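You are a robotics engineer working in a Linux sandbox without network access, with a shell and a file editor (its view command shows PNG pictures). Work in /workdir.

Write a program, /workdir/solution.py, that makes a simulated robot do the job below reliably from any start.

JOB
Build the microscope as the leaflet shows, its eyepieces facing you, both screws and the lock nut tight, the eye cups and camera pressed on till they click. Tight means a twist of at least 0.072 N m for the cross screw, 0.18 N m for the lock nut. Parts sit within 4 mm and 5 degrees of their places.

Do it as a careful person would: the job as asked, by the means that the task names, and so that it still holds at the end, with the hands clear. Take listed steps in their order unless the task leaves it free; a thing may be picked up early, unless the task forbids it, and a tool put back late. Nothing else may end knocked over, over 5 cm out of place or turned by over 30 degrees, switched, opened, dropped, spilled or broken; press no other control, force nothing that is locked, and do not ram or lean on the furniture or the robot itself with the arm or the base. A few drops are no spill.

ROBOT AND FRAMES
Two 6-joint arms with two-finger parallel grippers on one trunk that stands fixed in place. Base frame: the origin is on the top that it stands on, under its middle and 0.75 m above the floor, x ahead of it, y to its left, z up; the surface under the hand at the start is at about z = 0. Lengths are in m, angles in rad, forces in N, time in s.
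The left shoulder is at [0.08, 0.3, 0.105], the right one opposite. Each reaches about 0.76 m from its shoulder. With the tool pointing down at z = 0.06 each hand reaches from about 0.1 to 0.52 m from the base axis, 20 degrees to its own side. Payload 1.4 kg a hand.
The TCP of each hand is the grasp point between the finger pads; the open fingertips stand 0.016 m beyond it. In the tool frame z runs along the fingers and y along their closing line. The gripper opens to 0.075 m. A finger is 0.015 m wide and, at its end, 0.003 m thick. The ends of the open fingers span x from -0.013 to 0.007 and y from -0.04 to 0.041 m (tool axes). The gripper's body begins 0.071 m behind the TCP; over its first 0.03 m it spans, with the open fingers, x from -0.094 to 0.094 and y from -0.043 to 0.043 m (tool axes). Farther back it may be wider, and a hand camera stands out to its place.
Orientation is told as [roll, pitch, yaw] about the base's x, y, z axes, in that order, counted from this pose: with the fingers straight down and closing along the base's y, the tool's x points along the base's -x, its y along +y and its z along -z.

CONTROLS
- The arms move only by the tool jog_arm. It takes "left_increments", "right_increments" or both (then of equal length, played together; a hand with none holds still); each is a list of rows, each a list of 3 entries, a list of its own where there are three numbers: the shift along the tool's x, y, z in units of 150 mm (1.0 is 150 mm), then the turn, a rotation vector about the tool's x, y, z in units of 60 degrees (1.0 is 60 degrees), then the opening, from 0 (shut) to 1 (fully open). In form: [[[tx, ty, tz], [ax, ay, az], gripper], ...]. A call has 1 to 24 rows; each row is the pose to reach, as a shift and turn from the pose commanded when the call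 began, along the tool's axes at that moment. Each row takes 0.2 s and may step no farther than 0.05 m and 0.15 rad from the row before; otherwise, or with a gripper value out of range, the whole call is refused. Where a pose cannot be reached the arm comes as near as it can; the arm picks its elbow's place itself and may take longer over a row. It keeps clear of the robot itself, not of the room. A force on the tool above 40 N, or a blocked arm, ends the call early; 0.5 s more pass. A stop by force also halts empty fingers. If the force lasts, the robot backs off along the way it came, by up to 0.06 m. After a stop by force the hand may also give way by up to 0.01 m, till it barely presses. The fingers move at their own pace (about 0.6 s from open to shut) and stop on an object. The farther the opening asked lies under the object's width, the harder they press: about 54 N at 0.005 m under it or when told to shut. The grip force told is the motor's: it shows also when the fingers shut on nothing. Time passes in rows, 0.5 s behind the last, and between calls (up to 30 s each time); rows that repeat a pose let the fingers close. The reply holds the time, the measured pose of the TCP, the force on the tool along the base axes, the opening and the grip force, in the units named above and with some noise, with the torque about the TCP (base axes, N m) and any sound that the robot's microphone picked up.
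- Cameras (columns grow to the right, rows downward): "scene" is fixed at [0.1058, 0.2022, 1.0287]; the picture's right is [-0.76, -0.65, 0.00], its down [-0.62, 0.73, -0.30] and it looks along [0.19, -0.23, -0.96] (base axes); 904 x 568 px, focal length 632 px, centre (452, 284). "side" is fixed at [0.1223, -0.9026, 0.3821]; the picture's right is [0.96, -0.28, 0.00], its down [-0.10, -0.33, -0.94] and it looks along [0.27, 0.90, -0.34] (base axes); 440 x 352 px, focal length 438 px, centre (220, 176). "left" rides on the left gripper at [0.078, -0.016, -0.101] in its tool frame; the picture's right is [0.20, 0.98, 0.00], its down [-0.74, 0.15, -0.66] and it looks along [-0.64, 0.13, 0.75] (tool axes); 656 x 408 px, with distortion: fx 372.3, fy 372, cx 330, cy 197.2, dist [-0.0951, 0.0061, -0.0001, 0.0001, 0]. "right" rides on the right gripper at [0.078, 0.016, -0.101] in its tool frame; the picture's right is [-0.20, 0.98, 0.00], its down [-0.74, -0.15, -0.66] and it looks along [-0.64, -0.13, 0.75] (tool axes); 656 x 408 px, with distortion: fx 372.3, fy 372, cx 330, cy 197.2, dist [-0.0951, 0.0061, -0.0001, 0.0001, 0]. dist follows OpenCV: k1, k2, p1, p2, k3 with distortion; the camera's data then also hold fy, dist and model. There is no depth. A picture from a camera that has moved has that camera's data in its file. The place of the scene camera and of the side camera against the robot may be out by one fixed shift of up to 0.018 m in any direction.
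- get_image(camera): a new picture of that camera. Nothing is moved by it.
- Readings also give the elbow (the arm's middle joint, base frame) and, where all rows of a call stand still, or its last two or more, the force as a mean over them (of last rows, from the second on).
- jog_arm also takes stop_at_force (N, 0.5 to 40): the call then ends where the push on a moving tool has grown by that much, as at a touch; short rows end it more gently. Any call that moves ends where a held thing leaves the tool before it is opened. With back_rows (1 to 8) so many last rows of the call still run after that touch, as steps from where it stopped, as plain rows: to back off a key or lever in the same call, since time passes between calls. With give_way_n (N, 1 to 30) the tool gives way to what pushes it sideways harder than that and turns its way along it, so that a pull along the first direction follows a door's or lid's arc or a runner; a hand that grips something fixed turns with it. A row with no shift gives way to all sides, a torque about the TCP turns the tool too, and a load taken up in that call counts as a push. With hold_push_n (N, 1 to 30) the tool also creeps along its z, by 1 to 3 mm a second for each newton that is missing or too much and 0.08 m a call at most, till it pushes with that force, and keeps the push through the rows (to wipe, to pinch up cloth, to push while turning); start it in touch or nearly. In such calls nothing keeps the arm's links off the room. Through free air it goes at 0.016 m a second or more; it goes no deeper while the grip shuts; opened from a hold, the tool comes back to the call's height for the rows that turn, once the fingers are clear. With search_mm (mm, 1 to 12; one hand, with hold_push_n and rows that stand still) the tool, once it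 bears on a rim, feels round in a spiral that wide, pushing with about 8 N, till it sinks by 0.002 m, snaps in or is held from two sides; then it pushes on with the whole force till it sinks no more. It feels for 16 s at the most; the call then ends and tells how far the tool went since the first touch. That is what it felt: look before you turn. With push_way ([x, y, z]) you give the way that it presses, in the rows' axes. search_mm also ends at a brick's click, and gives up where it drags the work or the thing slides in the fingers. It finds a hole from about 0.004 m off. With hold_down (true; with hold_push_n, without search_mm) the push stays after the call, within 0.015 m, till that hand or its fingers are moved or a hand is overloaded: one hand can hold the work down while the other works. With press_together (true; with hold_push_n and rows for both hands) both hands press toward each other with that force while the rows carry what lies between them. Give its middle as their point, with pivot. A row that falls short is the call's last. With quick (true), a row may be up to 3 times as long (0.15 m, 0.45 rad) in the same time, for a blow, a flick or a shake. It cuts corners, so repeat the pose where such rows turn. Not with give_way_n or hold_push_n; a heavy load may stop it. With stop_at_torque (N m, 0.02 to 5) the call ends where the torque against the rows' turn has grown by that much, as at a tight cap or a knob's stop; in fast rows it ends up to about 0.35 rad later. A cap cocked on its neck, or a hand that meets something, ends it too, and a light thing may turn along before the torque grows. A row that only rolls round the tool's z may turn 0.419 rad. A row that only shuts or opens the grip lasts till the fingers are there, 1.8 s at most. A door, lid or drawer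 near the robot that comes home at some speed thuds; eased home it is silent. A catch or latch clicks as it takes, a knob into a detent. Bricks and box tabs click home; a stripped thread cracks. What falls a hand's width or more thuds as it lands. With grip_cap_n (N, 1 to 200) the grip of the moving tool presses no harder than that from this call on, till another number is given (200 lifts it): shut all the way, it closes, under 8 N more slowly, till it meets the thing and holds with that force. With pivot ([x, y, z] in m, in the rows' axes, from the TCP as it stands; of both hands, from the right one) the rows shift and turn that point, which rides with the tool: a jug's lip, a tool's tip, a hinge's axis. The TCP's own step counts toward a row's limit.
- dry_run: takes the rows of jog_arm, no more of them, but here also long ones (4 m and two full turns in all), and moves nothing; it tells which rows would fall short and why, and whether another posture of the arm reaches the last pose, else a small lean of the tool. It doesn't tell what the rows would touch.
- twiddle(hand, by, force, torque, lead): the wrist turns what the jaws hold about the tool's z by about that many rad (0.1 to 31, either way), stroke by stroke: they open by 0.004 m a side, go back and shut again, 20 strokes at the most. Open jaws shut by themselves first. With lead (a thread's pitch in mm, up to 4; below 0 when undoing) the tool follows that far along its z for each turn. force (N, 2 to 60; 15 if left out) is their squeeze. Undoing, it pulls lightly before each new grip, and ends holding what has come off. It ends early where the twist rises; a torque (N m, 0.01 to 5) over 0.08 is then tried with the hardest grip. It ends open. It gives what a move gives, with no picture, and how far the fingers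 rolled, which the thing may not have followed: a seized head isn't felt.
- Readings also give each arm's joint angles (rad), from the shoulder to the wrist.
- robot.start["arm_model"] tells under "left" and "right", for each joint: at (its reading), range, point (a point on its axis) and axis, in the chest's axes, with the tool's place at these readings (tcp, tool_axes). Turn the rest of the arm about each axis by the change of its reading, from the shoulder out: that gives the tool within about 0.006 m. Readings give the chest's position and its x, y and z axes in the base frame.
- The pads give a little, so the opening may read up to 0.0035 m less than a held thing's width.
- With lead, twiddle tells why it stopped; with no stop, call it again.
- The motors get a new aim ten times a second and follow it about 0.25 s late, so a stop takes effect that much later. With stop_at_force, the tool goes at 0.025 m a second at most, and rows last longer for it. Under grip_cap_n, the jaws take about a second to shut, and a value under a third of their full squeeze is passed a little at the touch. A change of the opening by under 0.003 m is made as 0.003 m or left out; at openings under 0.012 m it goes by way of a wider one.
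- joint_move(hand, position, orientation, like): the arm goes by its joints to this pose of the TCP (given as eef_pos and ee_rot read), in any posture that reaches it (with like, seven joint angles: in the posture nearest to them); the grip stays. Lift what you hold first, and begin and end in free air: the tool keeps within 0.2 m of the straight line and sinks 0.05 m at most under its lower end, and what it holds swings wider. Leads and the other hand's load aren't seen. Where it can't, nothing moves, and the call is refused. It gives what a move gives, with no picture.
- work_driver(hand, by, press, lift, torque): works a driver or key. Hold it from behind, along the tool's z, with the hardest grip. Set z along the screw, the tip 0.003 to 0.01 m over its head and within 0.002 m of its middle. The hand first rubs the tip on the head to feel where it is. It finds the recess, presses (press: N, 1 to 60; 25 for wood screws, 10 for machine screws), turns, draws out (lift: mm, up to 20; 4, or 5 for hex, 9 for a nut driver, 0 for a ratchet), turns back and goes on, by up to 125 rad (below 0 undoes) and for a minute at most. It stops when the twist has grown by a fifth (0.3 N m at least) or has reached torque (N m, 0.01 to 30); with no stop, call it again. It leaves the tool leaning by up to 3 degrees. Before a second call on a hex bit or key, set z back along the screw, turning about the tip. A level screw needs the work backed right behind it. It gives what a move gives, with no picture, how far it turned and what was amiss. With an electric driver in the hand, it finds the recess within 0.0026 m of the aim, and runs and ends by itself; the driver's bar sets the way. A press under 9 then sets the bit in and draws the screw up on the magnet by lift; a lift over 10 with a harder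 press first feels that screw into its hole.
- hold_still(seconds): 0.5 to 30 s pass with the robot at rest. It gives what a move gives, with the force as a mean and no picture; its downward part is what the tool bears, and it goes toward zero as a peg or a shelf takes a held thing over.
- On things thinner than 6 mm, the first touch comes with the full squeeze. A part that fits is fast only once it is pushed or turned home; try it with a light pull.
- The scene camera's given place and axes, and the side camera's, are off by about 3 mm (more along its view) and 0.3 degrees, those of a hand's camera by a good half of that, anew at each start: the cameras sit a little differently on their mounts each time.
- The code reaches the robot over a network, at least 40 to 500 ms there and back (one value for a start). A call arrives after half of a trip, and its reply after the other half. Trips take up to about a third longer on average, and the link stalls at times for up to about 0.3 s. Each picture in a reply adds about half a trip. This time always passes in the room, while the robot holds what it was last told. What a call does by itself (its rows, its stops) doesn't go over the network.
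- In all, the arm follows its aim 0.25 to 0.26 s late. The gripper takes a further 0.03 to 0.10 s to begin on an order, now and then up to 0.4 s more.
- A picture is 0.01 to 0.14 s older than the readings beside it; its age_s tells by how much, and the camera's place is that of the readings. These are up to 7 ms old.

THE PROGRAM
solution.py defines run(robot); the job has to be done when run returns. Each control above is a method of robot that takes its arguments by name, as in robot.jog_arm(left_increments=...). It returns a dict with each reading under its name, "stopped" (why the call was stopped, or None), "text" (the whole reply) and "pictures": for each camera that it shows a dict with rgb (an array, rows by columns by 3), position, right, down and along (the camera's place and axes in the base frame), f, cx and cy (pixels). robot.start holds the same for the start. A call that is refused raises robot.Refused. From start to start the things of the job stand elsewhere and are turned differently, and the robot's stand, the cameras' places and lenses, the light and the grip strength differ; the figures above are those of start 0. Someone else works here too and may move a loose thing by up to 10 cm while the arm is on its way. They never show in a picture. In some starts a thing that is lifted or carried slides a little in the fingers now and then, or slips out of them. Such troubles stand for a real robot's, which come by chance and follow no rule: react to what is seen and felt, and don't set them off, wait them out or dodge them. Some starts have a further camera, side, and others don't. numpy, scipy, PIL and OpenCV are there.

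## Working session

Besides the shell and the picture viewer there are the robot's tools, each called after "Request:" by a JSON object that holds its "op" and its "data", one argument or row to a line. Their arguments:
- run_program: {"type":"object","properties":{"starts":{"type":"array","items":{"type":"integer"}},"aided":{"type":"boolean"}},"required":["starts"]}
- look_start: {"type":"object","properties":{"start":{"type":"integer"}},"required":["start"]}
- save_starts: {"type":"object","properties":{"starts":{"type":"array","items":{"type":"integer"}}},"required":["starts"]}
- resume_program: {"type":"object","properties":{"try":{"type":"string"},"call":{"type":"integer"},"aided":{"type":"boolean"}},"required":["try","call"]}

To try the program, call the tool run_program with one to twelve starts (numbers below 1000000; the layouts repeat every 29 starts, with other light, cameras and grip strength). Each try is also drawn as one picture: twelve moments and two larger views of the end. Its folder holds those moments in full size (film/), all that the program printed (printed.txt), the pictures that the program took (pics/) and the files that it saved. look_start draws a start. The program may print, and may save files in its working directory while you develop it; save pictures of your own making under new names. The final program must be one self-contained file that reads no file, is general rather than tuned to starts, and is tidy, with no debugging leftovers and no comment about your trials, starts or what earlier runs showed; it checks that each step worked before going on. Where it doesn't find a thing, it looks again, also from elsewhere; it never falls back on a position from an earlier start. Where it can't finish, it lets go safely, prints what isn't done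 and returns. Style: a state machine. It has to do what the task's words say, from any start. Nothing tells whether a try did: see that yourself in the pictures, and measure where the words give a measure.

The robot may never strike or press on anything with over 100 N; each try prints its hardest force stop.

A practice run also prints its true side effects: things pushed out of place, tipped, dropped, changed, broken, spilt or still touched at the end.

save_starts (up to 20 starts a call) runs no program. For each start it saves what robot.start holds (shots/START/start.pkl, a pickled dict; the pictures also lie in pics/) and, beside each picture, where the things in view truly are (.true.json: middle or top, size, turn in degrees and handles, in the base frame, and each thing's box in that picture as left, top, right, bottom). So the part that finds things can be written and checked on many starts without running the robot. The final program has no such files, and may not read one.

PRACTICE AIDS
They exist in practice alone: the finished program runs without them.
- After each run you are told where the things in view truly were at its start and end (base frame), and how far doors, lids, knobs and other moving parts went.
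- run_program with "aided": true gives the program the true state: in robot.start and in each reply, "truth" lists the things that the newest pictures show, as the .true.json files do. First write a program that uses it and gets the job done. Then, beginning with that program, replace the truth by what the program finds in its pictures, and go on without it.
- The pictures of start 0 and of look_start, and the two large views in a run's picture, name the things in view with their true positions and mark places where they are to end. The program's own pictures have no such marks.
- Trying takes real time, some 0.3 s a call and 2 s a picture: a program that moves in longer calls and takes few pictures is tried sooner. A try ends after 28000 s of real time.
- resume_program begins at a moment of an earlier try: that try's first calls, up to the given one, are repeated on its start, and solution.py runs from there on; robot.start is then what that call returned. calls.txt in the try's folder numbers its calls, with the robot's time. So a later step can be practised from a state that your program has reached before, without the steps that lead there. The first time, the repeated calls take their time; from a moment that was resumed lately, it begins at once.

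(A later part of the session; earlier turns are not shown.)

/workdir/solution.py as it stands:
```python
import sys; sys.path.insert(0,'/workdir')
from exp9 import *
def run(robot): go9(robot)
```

```bash
cd /workdir
python3 -c "import dev; print('ok')"; python3 build.py; cat src/l_fit.py src/o_job.py
```

```text
ok
3059 lines; used once: [] ; long lines: 2 ; notes: 0 0
unused in clear_points {'y'}
unused in seek {'quality'}
from k_hands import *
# ---------------------------------------------------------------------------------------------
# Fitting a held part into or over its seat.


class Fitting:
    ASIDE = np.array([(0, 0), (0, 0), (0.9, 0), (-0.9, 0), (0, 0.9), (0, -0.9), (0, 0)]) * MM

    def __init__(self, hands, step, carrier, stance):
        self.hands, self.world, self.step, self.carrier, self.stance = hands, hands.world, step, carrier, stance
        self.arm = hands.arms[stance.hand]
        self.thing, self.view = self.arm.held, None
        self.seat = step.seat @ min(step.kind.turns, key=lambda turn: norm(carrier.T @ step.seat @ turn - stance.T))

    @property
    def axis(self):
        return (self.carrier.T @ self.seat)[:3, 2]

    def goal(self, height, aside=(0, 0)):
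        return self.carrier.T @ self.seat @ shift(*aside, height) @ inv(self.thing.local)

    def offset(self):
        return twist(inv(self.carrier.T @ self.seat) @ self.thing.T)

    def look(self):
        """Near its seat, a part's shadow may be taken for it."""
        self.view = self.hands.look_at_load(self.arm, True)

    def slipped(self):
        slip = twist(self.thing.local @ self.stance.grip.T)
        return norm(slip[:3]) > 7 * MM or abs(slip[4]) > 12 * DEG

    def look_in_touch(self):
        """The wrist bends under a load, and the part may slide in the fingers."""
        tool = self.arm.tool
        tool.loosen(40 * tool.wobble())
        self.thing.loosen(loosely(self.thing.shape, 0.4 * MM, 0.7))
        self.carrier.loosen(self.carrier.play / 2)
        self.look()
        tool.loosen(40 * tool.wobble())

    def is_below(self, height):
        """Whether the part is seen to be in line with its seat and lower than a height."""
        self.look_in_touch()
        offset = self.offset()
        note("seen", offset - [0, 0, self.step.depth, 0, 0, 0], self.arm.force, height * 1000)
        strayed = self.carrier.spins and (self.view.lacks(self.carrier, 0.35) or offset[2] < -4 * MM)
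        return offset[2] < height and norm(offset[:2]) < 4 * MM and not strayed

    def insert(self):
        arm, step = self.arm, self.step
        self.world.clicked = False
        arm.travel(arm.joints_for(self.goal(step.depth + HOVER)))
        view = self.hands.look_at_load(arm)
        note("load", self.thing.kind.name, view.quality.get(self.thing, 0.0), twist(self.thing.local @ self.stance.grip.T))
        if not view.lacks(self.thing, 0.3) and not self.slipped():
            arm.settle(self.goal(step.depth + HOVER), 2 * MM, self.thing.local[:3, 3], self.axis)
            free = arm.force
            for attempt, aside in enumerate(self.ASIDE):
                self.hover(aside)
                if (arm.force - free) @ self.axis > 11:
                    break
                if self.enter(attempt) and self.slide():
                    return
                self.back_off(9 * MM)
                if self.slipped():
                    break
            self.back_off(HOVER)
        if self.slipped():
            raise Trouble("the %s has slid in the fingers" % step.name)
        self.world.refused.append((arm.hand, arm.tool.q))
        raise Trouble("the %s does not go in" % step.name)

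    def back_off(self, height):
        self.arm.glide([pose(self.axis * max(self.step.depth + height - self.offset()[2], height / 2)) @ self.arm.tool.T], 4 * MM)
        self.look_in_touch()

    def hover(self, aside):
        arm, depth = self.arm, self.step.depth
        arm.glide([self.goal(depth + 5 * MM, aside)], 4 * MM)
        for k in range(3):
            self.look()
            if k and norm(self.offset()[:2] - aside) < 0.45 * MM:
                break
            arm.settle(self.goal(depth + 2.7 * MM, aside), 0.3 * MM, self.thing.local[:3, 3], self.axis)
        note("hover", self.offset(), np.sqrt(np.diag(self.thing.doubt(self.carrier))), arm.force)

    def enter(self, attempt):
        """Brings the part's end into the seat. A part that stops on the rim is moved round on it, unless the seat would spin."""
        arm, step = self.arm, self.step
        way = min(step.depth - step.short, 5 * MM)
        arm.keep_aim(arm.tool.T)
        arm.glide([pose(self.axis * (step.depth - way - 2 * MM - self.offset()[2])) @ arm.tool.T], 1.5 * MM)
        note("probe", self.offset() - [0, 0, step.depth, 0, 0, 0], arm.force)
        height = step.depth - max(0.65 * way, way - 0.5 * MM) if step.kind is DISC else step.depth - 0.65 * way
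        if self.is_below(height):
            return True
        if self.carrier.spins and self.axis[2] < 0.9 or self.stance.grip.squash:
            return False
        self.wiggle(2 * MM)
        if self.is_below(height):
            return True
        if self.stance.grip.T[2, 3] < 45 * MM and step.depth > 10.5 * MM or attempt > 4:
            self.feel_round(3)
            return self.is_below(height)
        return False

    def wiggle(self, radius):
        """Moves the part round in small circles under the light push that it has."""
        arm, (x, y) = self.arm, (self.carrier.T @ self.seat)[:3, :2].T
        turns = [(radius * min(k / 6, 1, (19 - k) / 2), k * math.pi / 4) for k in range(1, 20)]
        arm.play([pose(r * (x * math.cos(a) + y * math.sin(a))) @ arm.aim for r, a in turns])
        note("wiggled")

    def feel_round(self, millimetres):
        arm = self.arm
        arm.play([arm.aim] * 2, hold_push_n=6, push_way=(arm.aim[:3, :3].T @ -self.axis).tolist(), search_mm=millimetres)
        arm.aim = arm.told

    def slide(self):
        """Takes the part the rest of the way, and tells whether it got there. A long seat guides the part by itself."""
        arm, step = self.arm, self.step
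        while self.offset()[2] > step.short + 0.018:
            height = self.offset()[2]
            arm.glide([pose(-self.axis * min(0.03, height - step.short - 0.008)) @ arm.tool.T], 6 * MM)
            self.look_in_touch()
            note("slid", self.offset(), arm.force)
            if self.offset()[2] > height - 5 * MM:
                return height < min(0.045, step.depth - 0.02)
        if step.depth > 0.03:
            arm.glide([pose(-self.axis * (self.offset()[2] + 2 * MM)) @ arm.tool.T], 3 * MM)
            self.look_in_touch()
            return True
        if self.offset()[2] > step.short + 8 * MM:
            arm.glide([self.goal(step.short + 5 * MM)], 3 * MM)
            if not self.is_below(step.short + 9 * MM):
                return False
        arm.glide([self.goal(step.short - 2 * MM)], 3 * MM)
        return self.is_below(step.short + (5 * MM if step.clicks else 2.5 * MM))

    def straighten(self):
        """Turns a part that is in its seat to the right heading."""
        for _ in range(3):
            place = apply(self.thing.T, (0, 0, 0))
            self.arm.glide([about(place, nudge(np.r_[0, 0, 0, -self.axis * self.offset()[5]])) @ self.arm.tool.T], 2 * MM)
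            self.arm.keep_aim(self.arm.tool.T)
            self.look_in_touch()
            note("straightened", self.offset(), self.arm.force)
            if abs(self.offset()[5]) < 1 * DEG:
                break

    def let_go(self):
        """A part that spins would be turned by a wrist that springs back, so the hand first eases off."""
        arm, step = self.arm, self.step
        if step.spins:
            arm.glide([pose(self.axis * 0.5 * MM) @ arm.tool.T])
        self.hands.release(arm, self.stance, self.carrier)
        step.place(self.thing, self.carrier)
        self.hands.withdraw(arm, self.stance)


class Pressing:
    """Presses a part that sits on the head home with the fingertips."""

    OPENING, FORCES = 26 * MM, (5, 9, 13, 17, 21, 25, 29)

    def __init__(self, hands, step, thing):
        self.hands, self.step, self.thing = hands, step, thing
        stances = Planner(hands.world, thing).in_place()
        if not stances:
            raise Stuck("no hand has room to press the %s" % step.name)
        stance = min(stances, key=lambda stance: stance.cost + 10 * max(0.05 - self.room(stance), 0))
        note("pressing", desc(stance), self.room(stance))
        self.arm = hands.use(stance.hand)
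        thing.relabel(stance.T)
        corners = apply(stance.grip.T, TIP_CORNERS)
        tip = np.average(corners, 0, np.exp(-corners[:, 2] / MM))
        self.touch = pose(UP * thing.shape.high[2] - tip) @ stance.grip.T

    def room(self, stance):
        """How far the command stays from the joints' limits in a firm push."""
        tool = self.hands.world.tools[stance.hand]
        q = tool.rough_joints(stance.T @ shift(0, 0, 0.015) @ stance.grip.T)
        return -1.0 if q is None else joint_room(q + tool.leading(q, FINGERTIP, -24 * stance.T[:3, 2]))

    def goal(self, height):
        return self.thing.T @ shift(0, 0, height) @ self.touch

    def look(self):
        tool, head = self.arm.tool, self.thing.parent
        tool.loosen(40 * tool.wobble())
        head.loosen(head.play / 2)
        self.hands.look(self.arm.hand)

    def run(self):
        """The fingertips creep ahead under the push, so each new try starts farther back."""
        arm, creep = self.arm, np.zeros(3)
        arm.travel(arm.joints_for(self.goal(HOVER + 8 * MM)), self.OPENING)
        for _ in range(3):
            aside = -creep * min(1, 11 * MM / (norm(creep) + 1e-9))
            for height, tolerance in ((12 * MM, 1.5 * MM), (4 * MM, 0.7 * MM)):
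                self.hands.look(arm.hand)
                arm.glide([pose(aside) @ self.goal(height)], 5 * MM)
                arm.settle(pose(aside) @ self.goal(height), tolerance, FINGERTIP, self.thing.T[:3, 2])
            creep = self.push(aside) - aside
            if self.hands.world.clicked or norm(creep) < 6 * MM:
                break
        arm.glide([self.goal(HOVER + 8 * MM)])

    def push(self, aside):
        """Pushes harder and harder till the click is heard, and tells where on the part the fingertips were then.

        The push aims at the head's axis, or the head would spin."""
        arm, world = self.arm, self.hands.world
        start, axis, place = pose(aside) @ self.goal(-1 * MM), self.thing.T[:3, 2], self.thing.T[:3, 3]
        inward = unit((self.thing.parent.T[:3, 3] - apply(start, FINGERTIP)) * (1, 1, 0))
        way, against, pushes = inward * norm(axis[:2]) - UP * axis[2], np.zeros(3), []
        for force in self.FORCES:
            pushes += [arm.command(pose(against) @ start, way * (force - less)) for less in (4, 2, 0)]
            going = arm.play(pushes[-3:] + pushes[-1:] * 2)
            self.look()
            drift, spot = self.thing.T[:3, 3] - place, apply(arm.tool.T - self.goal(0), FINGERTIP)
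            drift, spot = (v - axis * (axis @ v) for v in (drift, spot))
            against -= 0.7 * drift
            note("pressed", force, self.step.offset(self.thing), drift * 1000, spot * 1000, arm.force)
            if world.clicked or not going or max(norm(drift), norm(spot)) > 10 * MM:
                break
        arm.play(pushes[::-2] + [arm.command(pose(axis * height) @ start) for height in (0, 4 * MM, 10 * MM, 15 * MM)])
        return spot
from n_base import *
# ---------------------------------------------------------------------------------------------
# The job, as a state machine. Each state is a method that gives the next one.

SHADING_STEP = next(step for step in STEPS if step.kind is LAMP)


class Job:
    MOST_TROUBLES, MOST_ERRANDS, MOST_TRIES = 12, 25, 4

    def __init__(self, robot):
        self.robot, self.hands = robot, Hands(robot)
        self.world = self.hands.world
        self.built, self.tries, self.undone = {"base": self.world.base}, collections.Counter(), []
        self.errand = self.trouble = None
        self.troubles = self.errands = 0
        self.state = self.survey

    @property
    def step(self):
        return next((step for step in STEPS if step.name not in self.built), None)

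    @property
    def carrier(self):
        return self.built[self.step.carrier]

    @property
    def parts(self):
        """The things that may serve for the step in hand."""
        return [thing for thing in self.world.things if thing.kind is self.step.kind and thing not in self.built.values()]

    @property
    def fitted(self):
        """The part that has been put in its place but not yet accepted."""
        return next((thing for thing in self.parts if thing.known and thing.parent is self.carrier), None)

    @property
    def askew(self):
        """The first step whose part may have spun out of line."""
        for step in STEPS:
            thing = self.built.get(step.name)
            if step.spins and thing and self.tries["straightening", step.name] < self.MOST_TRIES:
                if abs(step.offset(thing)[5]) + math.sqrt(thing.doubt(thing.parent)[5, 5]) > 3 * DEG:
                    return step
        return None

    def run(self):
        while self.state:
            try:
                self.state = self.state()
            except (Trouble, self.robot.Refused) as trouble:
                note("TROUBLE", trouble)
                self.trouble, self.troubles = trouble, self.troubles + getattr(trouble, "weight", 1)
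                self.state = self.recover if self.troubles < self.MOST_TROUBLES else self.give_up
            checkpoint(self)

    def survey(self):
        self.hands.survey()
        return self.plan

    def plan(self):
        world, step = self.world, self.step
        self.need([world.base])
        if step is FACING_STEP and not self.fitted and abs(misheading(world.base)) > 16 * DEG and self.errands < self.MOST_ERRANDS:
            return self.face
        if self.askew:
            return self.straighten
        if step is None:
            return self.finish
        if self.fitted:
            return self.check
        self.need(self.parts)
        errand = step.thread and self.errands < 4 and Turning(self.hands, step, self.carrier, self.parts[0]).clearing()
        return self.start(errand or Fetching(world, step, self.carrier).errand(self.errands < 3))

    def need(self, things):
        if not any(thing.known for thing in things):
            self.hands.find(things[:1], things[0].T[:2, 3])
            if not things[0].known:
                raise Stuck("no %s is found" % things[0].kind.name)

    def start(self, errand):
        self.errand, self.errands = errand, self.errands + 1
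        if errand is None or self.errands > self.MOST_ERRANDS:
            raise Stuck("there is no way to get at the %s" % self.step.name)
        note("errand", self.step.name, errand.thing.kind.name, errand.fits, desc(errand.pick), desc(errand.goal), errand.goal.T[:2, 3])
        return self.take

    def face(self):
        """Turns the base to face the robot, once the parts round it are cleared away."""
        facing = Facing(self.hands, self.built["column"])
        errand = facing.clearing()
        if errand:
            return self.start(errand)
        self.errands += 1
        facing.stroke()
        if abs(misheading(self.world.base)) < 16 * DEG:
            self.errands = self.troubles = 0
        return self.plan

    def take(self):
        self.hands.pick(self.errand.thing, self.errand.pick)
        return self.fit if self.errand.fits else self.set_down

    def set_down(self):
        self.hands.put(self.errand.goal)
        return self.plan

    def fit(self):
        fitting = Fitting(self.hands, self.step, self.carrier, self.errand.goal)
        fitting.insert()
        fitting.let_go()
        self.trouble = None
        return self.check

    def check(self):
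        """Looks whether the part sits in its place. One that doesn't is taken off and fitted anew."""
        step, thing = self.step, self.fitted
        self.hands.examine(thing, step)
        if self.askew:
            return self.straighten
        if not step.is_home(thing):
            thing.loosen(loosely(thing.shape, 1 * MM, np.array([2, 2, 0.1])))
            self.hands.examine(thing, step, 2)
        if not step.is_home(thing):
            thing.rise = (self.carrier.T @ step.seat)[:3, 2] * (max(step.depth - step.offset(thing)[2], 0) + HOVER)
            thing.attach(None)
            raise Trouble("the %s is not home" % step.name)
        if step.clicks and not self.world.clicked:
            return self.press
        return self.turn if step.thread else self.accept

    def press(self):
        step, thing = self.step, self.fitted
        self.tries["pressing", step.name] += 1
        if self.tries["pressing", step.name] > self.MOST_TRIES:
            self.undone.append("the click of the " + step.name)
            return self.accept
        Pressing(self.hands, step, thing).run()
        thing.loosen(spread(0.7 * MM, 0.1))
        return self.check

    def turn(self):
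        Turning(self.hands, self.step, self.carrier, self.fitted).run(self.trouble is not None)
        return self.accept

    def accept(self):
        step, thing = self.step, self.fitted
        step.seat_in_belief(thing)
        self.built[step.name], self.trouble, self.troubles, self.errands = thing, None, 0, 0
        self.world.refused.clear()
        self.tries.clear()
        for other in self.built.values() if self.step is SHADING_STEP else ():
            other.loosen(other.spin())
        return self.plan

    def straighten(self):
        step = self.askew
        thing = self.built[step.name]
        self.tries["straightening", step.name] += 1
        self.hands.examine(thing, step, 1)
        stance = abs(step.offset(thing)[5]) > 2 * DEG and turning_stance(self.world, thing, -step.offset(thing)[5])
        note("straighten", step.name, step.offset(thing), stance and desc(stance))
        if stance:
            self.hands.seize(thing, stance)
            fitting = Fitting(self.hands, step, self.built[step.carrier], stance)
            fitting.straighten()
            fitting.let_go()
            self.hands.examine(thing, step, 1)
            step.seat_in_belief(thing)
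        return self.plan

    def recover(self):
        if isinstance(self.trouble, Lost):
            self.seek(self.trouble.thing)
        elif isinstance(self.trouble, Stuck):
            self.world.refused.clear()
            self.doubt_parts()
            self.hands.look_round()
        self.empty_hands()
        return self.plan

    def doubt_parts(self):
        """Looks from near by whether the parts for the step in hand lie where they are believed to."""
        for thing in self.parts if self.step else ():
            if thing.known and thing.loose:
                view = self.hands.inspect(apply(thing.T, thing.shape.centre), lambda ray: 2 * ray[2], "right" if thing.T[1, 3] < 0.08 else "left")
                if not self.hands.vouches(view, thing):
                    self.world.doubt_in(thing)

    def seek(self, thing):
        if thing not in self.built.values() or len(self.built) == 1:
            over_seat = thing.parent and thing in self.parts and norm((inv(self.carrier.T @ self.step.seat) @ thing.T)[:2, 3]) < 0.02
            self.hands.forget(thing)
            if not (over_seat and self.hands.finds_in_seat(thing, self.step, self.carrier)):
                self.hands.find([thing], thing.T[:2, 3])

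    def empty_hands(self):
        """Puts a held part back where it came from; a built one is let go where it is."""
        for arm in self.hands.arms.values():
            step = next((step for step in STEPS if arm.held and self.built.get(step.name) is arm.held), None)
            if step:
                arm.held.attach(self.built[step.carrier])
                arm.grip(min(arm.tool.width + 7 * MM, FULL))
            elif arm.held:
                self.hands.put_away(arm, self.errand.pick)

    def give_up(self):
        for action in (self.empty_hands, self.hands.lower_and_open, self.hands.park_both):
            with contextlib.suppress(Trouble, self.robot.Refused):
                action()
        print("Stopped because %s." % self.trouble)
        return self.report

    def finish(self):
        self.hands.park_both()
        return self.report

    def report(self):
        for step in STEPS:
            if step.name not in self.built:
                self.undone.append("the " + step.name)
            elif step.spins and abs(step.offset(self.built[step.name])[5]) > 5 * DEG:
                self.undone.append("the heading of the " + step.name)
        print("Not done: %s." % ", ".join(self.undone) if self.undone else "The microscope is built.")


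def run(robot):
    Job(robot).run()


def checkpoint(job):
    pass
```

```bash
cd /workdir; cat src/k_hands.py src/j_arm.py
```

```text
from j_arm import *
# ---------------------------------------------------------------------------------------------
# Looking, picking and putting.

POSTURES = [rz(heading * DEG) @ ry(-lean * DEG) @ DOWN @ rz(roll * DEG)
            for heading in range(0, 360, 20) for lean in (0, 15, 30, 45) for roll in (0, 45, -45, 90, -90, 135, -135, 180)
            if lean or not roll]
LOOKOUTS = np.array([(0.5, 0.3), (0.2, 0.3), (0.18, 0.1), (0.45, 0.1), (0.47, -0.12), (0.17, -0.1), (0.18, -0.29), (0.48, -0.3)])


class Hands:
    def __init__(self, robot):
        self.robot, self.world = robot, World(robot.start)
        self.arms = {hand: Arm(robot, self.world, hand) for hand in HANDS}

    def look(self, camera, steady=None):
        reply = self.robot.get_image(camera=camera)
        data = reply["pictures"][camera]
        self.world.listen(reply)
        if camera in self.arms:
            self.arms[camera].read_picture(data)
        view = self.world.follow(self.world.view(data, camera), steady)
        for thing in self.world.built():
            if thing.spins and view.lacks(thing):
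                self.world.seek(view, thing, [thing.local @ rz(a * DEG) for a in (-6, 6, -14, 14, -24, 24, -36, 36)], thing.spin())
        return view

    def look_at_load(self, arm, steady=False):
        """Looks at the held thing, which may have slid or swung between the pads."""
        thing, spot = arm.held, arm.grasp.spot
        view, size = self.look(arm.hand, thing if steady else None), min(thing.shape.radius, 0.035)
        if view.quality.get(thing, 1.0) < (SEEN if steady else 0.55) and thing.kind is not SCREW:
            down, A = -arm.tool.T[2, :3] * (1, 0, 1), adjoint(inv(thing.local) @ pose(spot))
            poses = [pose(down * drop * size) @ about(spot, ry(angle * DEG)) @ thing.local
                     for drop in (0, 0.25, 0.5) for angle in (0, -12, 12, -24, 24)]
            self.world.seek(view, thing, poses, A @ spread(np.array([0.12 * size, 0.5 * MM, 0.12 * size]), np.array([3, 5, 3])) @ A.T)
        return view

    def park(self, hand):
        arm = self.arms[hand]
        if np.abs(arm.tool.q - PARK[hand]).max() > 0.1:
            arm.travel(PARK[hand], FULL, self.world.unknown_height())

    def park_both(self):
        for hand in sorted(HANDS, key=lambda hand: -norm(self.arms[hand].tool.q - PARK[hand])):
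            self.park(hand)

    def use(self, hand):
        self.park(OTHER[hand])
        return self.arms[hand]

    def viewpoint(self, hand, point, distances, wish, floor=0.0):
        """Joints at which the hand's camera looks at a point. wish gives a cost for the line of sight."""
        tool, options = self.world.tools[hand], []
        space = Space(self.world, hand, [(t.shape, t.T) for t in self.world.known()], True, floor)
        ray = MOUNT[hand][:3, :3] @ unit(np.array([0, -0.18, 1]))
        for k, distance in enumerate(distances):
            for R in POSTURES:
                T = pose(point) @ R @ pose(-MOUNT[hand][:3, 3] - ray * distance)
                q = tool.rough_joints(T) if T[2, 3] > floor + 0.03 else None
                if joint_room(q) > 0.1 and not self.world.refuses(hand, q):
                    options.append((wish(R[:3, :3] @ ray) + 0.15 * norm(q - tool.q) + 0.2 * k, len(options), q))
        return next((q for _, _, q in sorted(options)[:150] if min(space.gaps(q, FULL)) > 0.02), None)

    def inspect(self, point, wish, hand="right", distances=(0.17, 0.21, 0.26)):
        """Looks at a point from near by with a hand's camera."""
        q = self.viewpoint(hand, point, distances, wish)
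        if q is not None:
            self.use(hand).travel(q, FULL)
        return self.look(hand)

    def search(self, camera, fallen=False):
        search = Search(self.world, self.look(camera))
        search.run(fallen)
        return search.strangers

    def search_at(self, point, distance, slant=(0, 0), fallen=False):
        """Searches round a point of the table with a hand's camera. Gives the places of what it can't name."""
        floor, sight = self.world.unknown_height(), unit(np.r_[slant, -1.0])
        for hand in HANDS if point[1] < 0.08 else HANDS[::-1]:
            q = self.viewpoint(hand, np.r_[point[:2], 0], distance + np.arange(4) * 0.05, lambda ray: angle_between(ray, sight), floor)
            if q is not None:
                self.use(hand).travel(q, FULL, floor)
                return self.search(hand, fallen)
        return []

    def survey(self):
        """Looks over the whole table."""
        for camera in ("scene", *HANDS):
            search = Search(self.world, self.world.follow(self.world.view(self.robot.start["pictures"][camera], camera)))
            search.run()
        for hand, arm in self.arms.items():
            arm.play(joint_rows(hand, arm.tool.q, arm.tool.q - (0, 0.4, 0, 0, 0, 0)))
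            self.park(hand)
        self.search("scene")
        self.find([self.world.base], np.array([0.35, -0.3]))
        self.look_round()

    def look_round(self):
        for point in self.lookouts():
            self.search_at(point, 0.3)
        self.find(self.world.things[:-3], self.world.base.T[:2, 3])

    def lookouts(self):
        base = self.world.base
        return np.clip(LOOKOUTS + (0, base.T[1, 3] if base.known else -0.25), -0.75, 0.6)

    def find(self, things, near):
        """Searches round a place, then wherever something unnamed lies, from new sides till the things are found."""
        for distance, slant in ((0.26, (0, 0)), (0.2, (0.5, -0.4)), (0.24, (0.3, 0.7))):
            if all(thing.known for thing in things):
                return
            strangers, seen = self.search_at(near, distance, slant, True), [near]
            if not all(thing.known for thing in things):
                self.park_both()
                strangers += self.search("scene", True) + [thing.T[:3, 3] for thing in self.world.doubtful()]
            while not all(thing.known for thing in things):
                places = [(norm(p[:2] - near) + cost, p[:2]) for group, cost in ((strangers, 0), (self.lookouts(), 0.3)) for p in group
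                          if min(norm(p[:2] - other) for other in seen) > 0.07 and -0.02 < p[0] < 0.7]
                if not places:
                    break
                seen.append(min(places, key=lambda place: place[0])[1])
                strangers += self.search_at(seen[-1], distance, slant, True)

    def forget(self, thing):
        """Takes a thing to be somewhere on the table near where it was. A hand that had it opens."""
        arm = next((arm for arm in self.arms.values() if arm.held is thing), None)
        thing.attach(None)
        self.world.doubt_in(thing)
        if arm:
            arm.tool.load = 0.0
            arm.grip(min(arm.holding + 7 * MM, FULL))

    def examine(self, thing, step, skipped=0):
        """Looks at a fitted part till it has been seen well, first from where the hand is unless that is skipped. Tells how well.

        The height of a shallow part shows only from the side."""
        middle, best = apply(thing.T, thing.shape.centre), 0.0
        hand = max(HANDS, key=lambda hand: norm(self.arms[hand].tool.q - PARK[hand]))
        for other in (thing, thing.parent):
            other.loosen(other.spin() / 4)
        wishes = (None, lambda ray: abs(ray[2] + (0.7 if step.spins else 0.3)), lambda ray: abs(ray[2] + 0.8) + abs(ray[1] - 0.4),
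                  lambda ray: abs(ray[2] + 0.5) + abs(ray[1] + 0.6))
        for k, wish in list(enumerate(wishes))[skipped:]:
            view = self.inspect(middle, wish) if wish else self.look(hand)
            if k and not view.shows(thing):
                poses = [step.seat @ shift(0, 0, z) @ rz(angle * DEG) for z in np.arange(0, step.depth + 5 * MM, 8 * MM)
                         for angle in ((0, -12, 12, -24, 24) if step.spins else (0,))]
                self.world.seek(view, thing, poses, thing.nudged())
            best = max(best, view.quality.get(thing, 0.0))
            note("result", view.quality.get(thing), view.amount.get(thing), step.offset(thing), np.sqrt(np.diag(thing.doubt(thing.parent))))
            if view.shows(thing) and (k or step.depth > 5 * MM):
                break
        if best < 0.3:
            raise Lost(thing)
        return best

    def finds_in_seat(self, thing, step, carrier):
        """Whether a part that was lost over its seat has dropped into it."""
        step.place(thing, carrier)
        with contextlib.suppress(Lost):
            if self.examine(thing, step, 1) > 0.6:
                return True
        self.forget(thing)
        return False

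    def vouches(self, view, thing):
        """Whether a near view shows a thing where it is believed to be. A screw is easily mistaken, so it is checked anew."""
        if thing.kind is SCREW and thing.loose and thing in view.quality:
            search = Search(self.world, view)
            if search.maps is not None:
                search.review(thing)
        return thing.known and view.shows(thing)

    def pick(self, thing, stance):
        arm = self.seize(thing, stance)
        arm.tool.load = thing.kind.mass
        arm.glide([pose(thing.rise) @ arm.tool.T], 5 * MM)

    def seize(self, thing, stance):
        """Shuts the fingers on a thing. One that the coming hand sees badly is first checked from above."""
        arm, grip, middle = self.use(stance.hand), stance.grip.T, apply(stance.T, thing.shape.centre)
        thing.relabel(min((thing.T @ turn for turn in thing.kind.turns), key=lambda T: norm(T - stance.T)))

        def goal(back):
            return pose(stance.way * back) @ thing.T @ grip

        def check_place():
            if np.linalg.norm(apply(thing.T, thing.kind.skin) - apply(stance.T, thing.kind.skin), axis=1).max() > 8 * MM:
                raise Trouble("the %s has moved" % thing.kind.name)

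        def seen(checked):
            view = self.look(arm.hand, thing if checked else None)
            found = view.quality.get(thing, 1.0) > 0.2 if checked else self.vouches(view, thing)
            check_place()
            return found

        def reach(back, tolerance):
            arm.settle(goal(back), tolerance)
            if norm((goal(back) - arm.tool.T)[:3, 3]) > tolerance + 3 * MM:
                self.world.refused.append((arm.hand, arm.joints_for(goal(0))))
                arm.glide([goal(stance.standoff)])
                raise Trouble("the hand does not come to the %s" % thing.kind.name)

        grazing = unit((goal(0) @ MOUNT[arm.hand])[:3, 3] - middle)[2] < 0.45
        for checked in (True,) if grazing else (False, True):
            if checked and not self.vouches(self.inspect(middle, lambda ray: 2 * ray[2], arm.hand), thing):
                raise Lost(thing)
            check_place()
            arm.travel(arm.joints_for(goal(stance.standoff)), stance.opening)
            if seen(checked):
                break
            if checked or not thing.known:
                raise Lost(thing)
        reach(stance.standoff, 2 * MM)
        arm.glide([goal(14 * MM)])
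        seen(True)
        reach(14 * MM, 1 * MM)
        arm.glide([goal(0)], 5 * MM)
        reach(0, 0.7 * MM)
        width = arm.grip(stance.grip.squash and stance.grip.width - stance.grip.squash, 200)
        note("grip", thing.kind.name, width, twist(inv(goal(0)) @ arm.tool.T))
        if abs(width - stance.grip.width + 1.5 * MM) > 3.5 * MM:
            arm.grip(stance.opening)
            arm.glide([goal(stance.standoff)])
            raise Lost(thing)
        self.clasp(arm, thing, stance.grip)
        return arm

    def clasp(self, arm, thing, grip):
        """Takes in that the closing fingers have centred the thing and squared it to themselves."""
        thing.attach(arm.tool)
        A = adjoint(inv(thing.local))
        thing.loosen(A @ spread(np.array([0.3, 3, 0.3]) * MM, np.array([2, 0.5, 2])) @ A.T)
        axes = np.eye(6)[[1, 3, 5]]
        arm.tool.measure(thing, axes @ twist(thing.local @ grip.T), np.diag([0.3 * MM, 0.5 * DEG, 0.5 * DEG]) ** 2, axes)
        arm.grasp, arm.holding = grip, arm.tool.width

    def release(self, arm, stance, parent):
        thing = arm.held
        thing.attach(parent)
        arm.tool.load = 0.0
        arm.grip(stance.opening)
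        return thing

    def withdraw(self, arm, stance):
        T = arm.tool.T
        arm.glide([pose(stance.way * 8 * MM) @ T], 4 * MM)
        arm.glide([pose(stance.way * stance.standoff) @ T])

    def put(self, stance):
        """Sets the held thing down on the table."""
        arm = self.arms[stance.hand]
        thing = arm.held

        def goal(height):
            return pose(UP * height) @ stance.T @ inv(thing.local)

        arm.travel(arm.joints_for(goal(HOVER)))
        self.look_at_load(arm)
        note("load", thing.kind.name, twist(thing.local @ stance.grip.T))
        arm.settle(goal(HOVER), 2 * MM)
        arm.glide([goal(4 * MM), goal(-1.5 * MM)], 4 * MM)
        note("put", thing.kind.name, twist(inv(stance.T) @ thing.T))
        miss = apply(thing.T - stance.T, thing.shape.centre)
        if miss[2] > 4 * MM or norm(miss[:2]) > 12 * MM:
            self.world.table.shun(apply(stance.T, thing.shape.centre))
            arm.glide([pose(UP * HOVER) @ arm.tool.T], 5 * MM)
            raise Trouble("the %s does not come down on the table" % thing.kind.name)
        self.release(arm, stance, None)
        thing.put(shift(*(thing.T - stance.T)[:2, 3], 0) @ stance.T, 1.5 * MM, 2 if thing.kind.folds else 0.1)
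        self.withdraw(arm, stance)
        self.look(arm.hand)

    def put_away(self, arm, pick):
        """Sets the held thing down, as it now lies in the fingers, on a free spot near where it came from."""
        planner, pick = Planner(self.world, arm.held), copy.copy(pick)
        pick.grip = arm.grasp.shifted(inv(arm.held.local))
        errand = planner.transfer([pick], planner.spots(pick.T[:3, 3]))
        if errand is None:
            raise Stuck("there is no place to put the %s down" % arm.held.kind.name)
        self.put(errand.goal)

    def lower_and_open(self):
        """The last resort: a held thing is lowered till it rests on something, and let go."""
        for arm in self.arms.values():
            if arm.held:
                drop = apply(arm.held.T, arm.held.kind.skin)[:, 2].min()
                arm.glide([shift(0, 0, -drop) @ arm.tool.T], 5 * MM, stop_at_force=10)
                self.forget(arm.held)
from i_plan import *
# ---------------------------------------------------------------------------------------------
# Moving an arm. Goals are true poses of the tool; what is sent is in terms of its readings.

FULL = 75 * MM


class Trouble(Exception):
    """Something has not gone as planned."""

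    weight = 1


class Stuck(Trouble):
    """No way to go on is found among the things as they are believed to stand."""

    weight = 4


class Lost(Trouble):
    """A thing is not where it was believed to be."""

    def __init__(self, thing):
        super().__init__("the %s is not in its place" % thing.kind.name)
        self.thing = thing


class Arm:
    def __init__(self, robot, world, hand):
        self.robot, self.world, self.hand, self.tool = robot, world, hand, world.tools[hand]
        self.aim = self.told = told_pose(robot.start, hand)
        self.opening, self.cap, self.reply, self.holding = FULL, 200, robot.start, 0.0
        self.lead, self.camera_offsets, self.grasp = np.zeros(6), [], None
        self.read_picture(robot.start["pictures"][hand])

    def read_picture(self, data):
        """A picture's camera data are a newer reading of the pose, with a small fixed offset."""
        T = camera_pose(data) @ inv(MOUNT[self.hand])
        self.camera_offsets.append(T[:3, 3] - told_pose(self.reply, self.hand)[:3, 3])
        self.told = pose(-np.median(self.camera_offsets, 0)) @ T
        self.tool.read(self.told)

    @property
    def held(self):
        return next((thing for thing in self.world.known() if thing.parent is self.tool), None)

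    @property
    def force(self):
        return np.array(self.reply[self.hand + "_wrist_force"])

    def play(self, goals, **options):
        """Sends poses as rows, and tells whether all of them were played."""
        poses = [self.aim]
        for T in goals:
            x = twist(inv(poses[-1]) @ T)
            n = int(max(norm(x[:3]) / 0.045, norm(x[3:]) / 0.14)) + 1
            poses += [poses[-1] @ nudge(x * (i + 1) / n) for i in range(n)]
        for k in range(1, len(poses), 20):
            steps = [twist(inv(self.aim) @ T) for T in poses[k:k + 20]]
            rows = [[(x[:3] / 0.15).tolist(), (x[3:] / (60 * DEG)).tolist(), self.opening / FULL] for x in steps]
            self.reply = self.robot.jog_arm(**{self.hand + "_increments": rows}, **options)
            azimuths = np.array([wrist_azimuth(self.hand, T) for T in poses[k:k + 20]])
            swings = [a for a in azimuths[-1] - azimuths if abs(a) > 0.6 * DEG]
            self.aim, self.told = poses[k:k + 20][-1], told_pose(self.reply, self.hand)
            self.tool.read(self.told, swings[-1] if swings else 0.0)
            self.tool.width = self.reply[self.hand + "_gripper_width"]
            self.world.listen(self.reply)
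            if self.held and self.tool.width < self.holding - 4 * MM:
                self.aim = self.told
                raise Lost(self.held)
            if self.reply["stopped"] or "out of reach" in self.reply["text"] or "would meet" in self.reply["text"]:
                self.aim = self.told
                return False
        return True

    def joints_for(self, T):
        q = self.tool.joints_for(T)
        if joint_room(q) < -0.03:
            raise Trouble("the %s arm does not reach" % self.hand)
        return q

    def command(self, T, push=None):
        """The pose to ask for so that the tool truly comes to T, and there pushes with the fingertips if it is to."""
        q = self.joints_for(T)
        X = forward(self.hand, q if push is None else np.clip(q + self.tool.leading(q, FINGERTIP, push), JOINT_LOW, JOINT_HIGH))
        return pose(X[:3, 3] + self.lead[:3], rotation(self.lead[3:]) @ X[:3, :3])

    def glide(self, goals, pace=0.01, **options):
        """Goes along straight lines through the goals, by pace metres a row."""
        poses = []
        for start, T in zip([self.tool.T] + goals, goals):
            x = twist(inv(start) @ T)
            n = int(max(norm(x[:3]) / pace, norm(x[3:]) / min(10 * pace, 0.12))) + 1
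            poses += [self.command(between(start, T, (k + 1) / n)) for k in range(n)]
        return self.play(poses, **options)

    def settle(self, T, tolerance, point=(0, 0, 0), axis=UP):
        """Creeps to T till a point of the tool is within tolerance of its place there, and less nearly along an axis.

        Small shifts come out more exactly than turns do, so the tool is turned only where it has to be.
        Where something holds it up, it doesn't push on."""
        tries = []
        for _ in range(8):
            q, place = self.joints_for(T), apply(self.told, point)
            X = forward(self.hand, q)
            error, turn = apply(X, point) - place, rotvec(X[:3, :3] @ self.told[:3, :3].T)
            turn = 0.8 * turn * (norm(turn) > 0.5 * DEG + 5 * tolerance)
            if norm(error - 0.5 * axis * (axis @ error)) < tolerance and not turn.any() or norm(self.aim[:3, 3] - X[:3, 3]) > 0.025:
                break
            tries.append((norm(error), self.aim))
            if len(tries) > 2 and 1 * MM < tries[-1][0] > 0.6 * tries[-3][0]:
                note("   held up", error * 1000)
                self.play([tries[-3][1]])
                break
            swing = wrist_azimuth(self.hand, pose(error) @ self.told) - self.tool.q[0]
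            q[0] += (self.tool.slack + math.copysign(Tool.PLAY, swing)) * (abs(swing) > 0.04 * DEG)
            self.play([pose(apply(forward(self.hand, q), point) - place) @ about(place, nudge(np.r_[0, 0, 0, turn])) @ self.aim])
        self.keep_aim(T)

    def keep_aim(self, T):
        """Takes the present command as the one that brings the tool to T."""
        X = forward(self.hand, self.joints_for(T))
        self.lead = np.r_[self.aim[:3, 3] - X[:3, 3], rotvec(self.aim[:3, :3] @ X[:3, :3].T)]

    def travel(self, q, opening=None, floor=0.0):
        """Goes to these joint readings on a path that is clear of everything."""
        held = self.held
        space = Space(self.world, self.hand, [(t.shape, t.T) for t in self.world.known() if t is not held], floor=floor)
        if held:
            path = space.path(self.tool.q, q, self.tool.width, apply(held.local, held.kind.skin))
        else:
            self.opening = self.opening if opening is None else opening
            path = space.path(self.tool.q, q, max(self.opening, self.tool.width))
        if path is None:
            self.world.refused.append((self.hand, q))
            raise Trouble("the %s arm finds no free path" % self.hand)
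        poses, start = [], inverse(self.hand, self.aim)
        for a, b in zip([self.tool.q if start is None else start] + path, path):
            poses += joint_rows(self.hand, a, b)
        self.lead = np.zeros(6)
        if not self.play(poses) and np.abs(self.tool.q - q).max() > 0.06:
            self.world.refused.append((self.hand, q))
            raise Trouble("the %s arm was stopped on its way" % self.hand)
        self.aim = between(self.aim, self.told, 0.25)

    def grip(self, opening, cap=None, then=(), **options):
        """Opens or shuts the fingers, then goes on through some poses. Gives the width."""
        self.opening = opening
        if cap is not None and cap != self.cap:
            self.cap = options["grip_cap_n"] = cap
        self.play([self.aim, *then], **options)
        return self.tool.width


def joint_rows(hand, a, b):
    """Tool poses along a line of joint angles, with a gentle start and end."""
    frames = [forward(hand, a + (b - a) * s) for s in np.linspace(0, 1, 13)]
    steps = np.array([twist(inv(A) @ B) for A, B in zip(frames, frames[1:])])
    rows = 12 * max(np.linalg.norm(steps[:, :3], axis=1).max() / 0.04, np.linalg.norm(steps[:, 3:], axis=1).max() / 0.125)
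    speeds = np.r_[0.25, 0.6, np.ones(max(math.ceil(rows - 1.7), 0)), 0.55, 0.22, 0.08] if rows > 0.35 else np.ones(1)
    return [forward(hand, a + (b - a) * s) for s in np.cumsum(speeds) / speeds.sum()]
```

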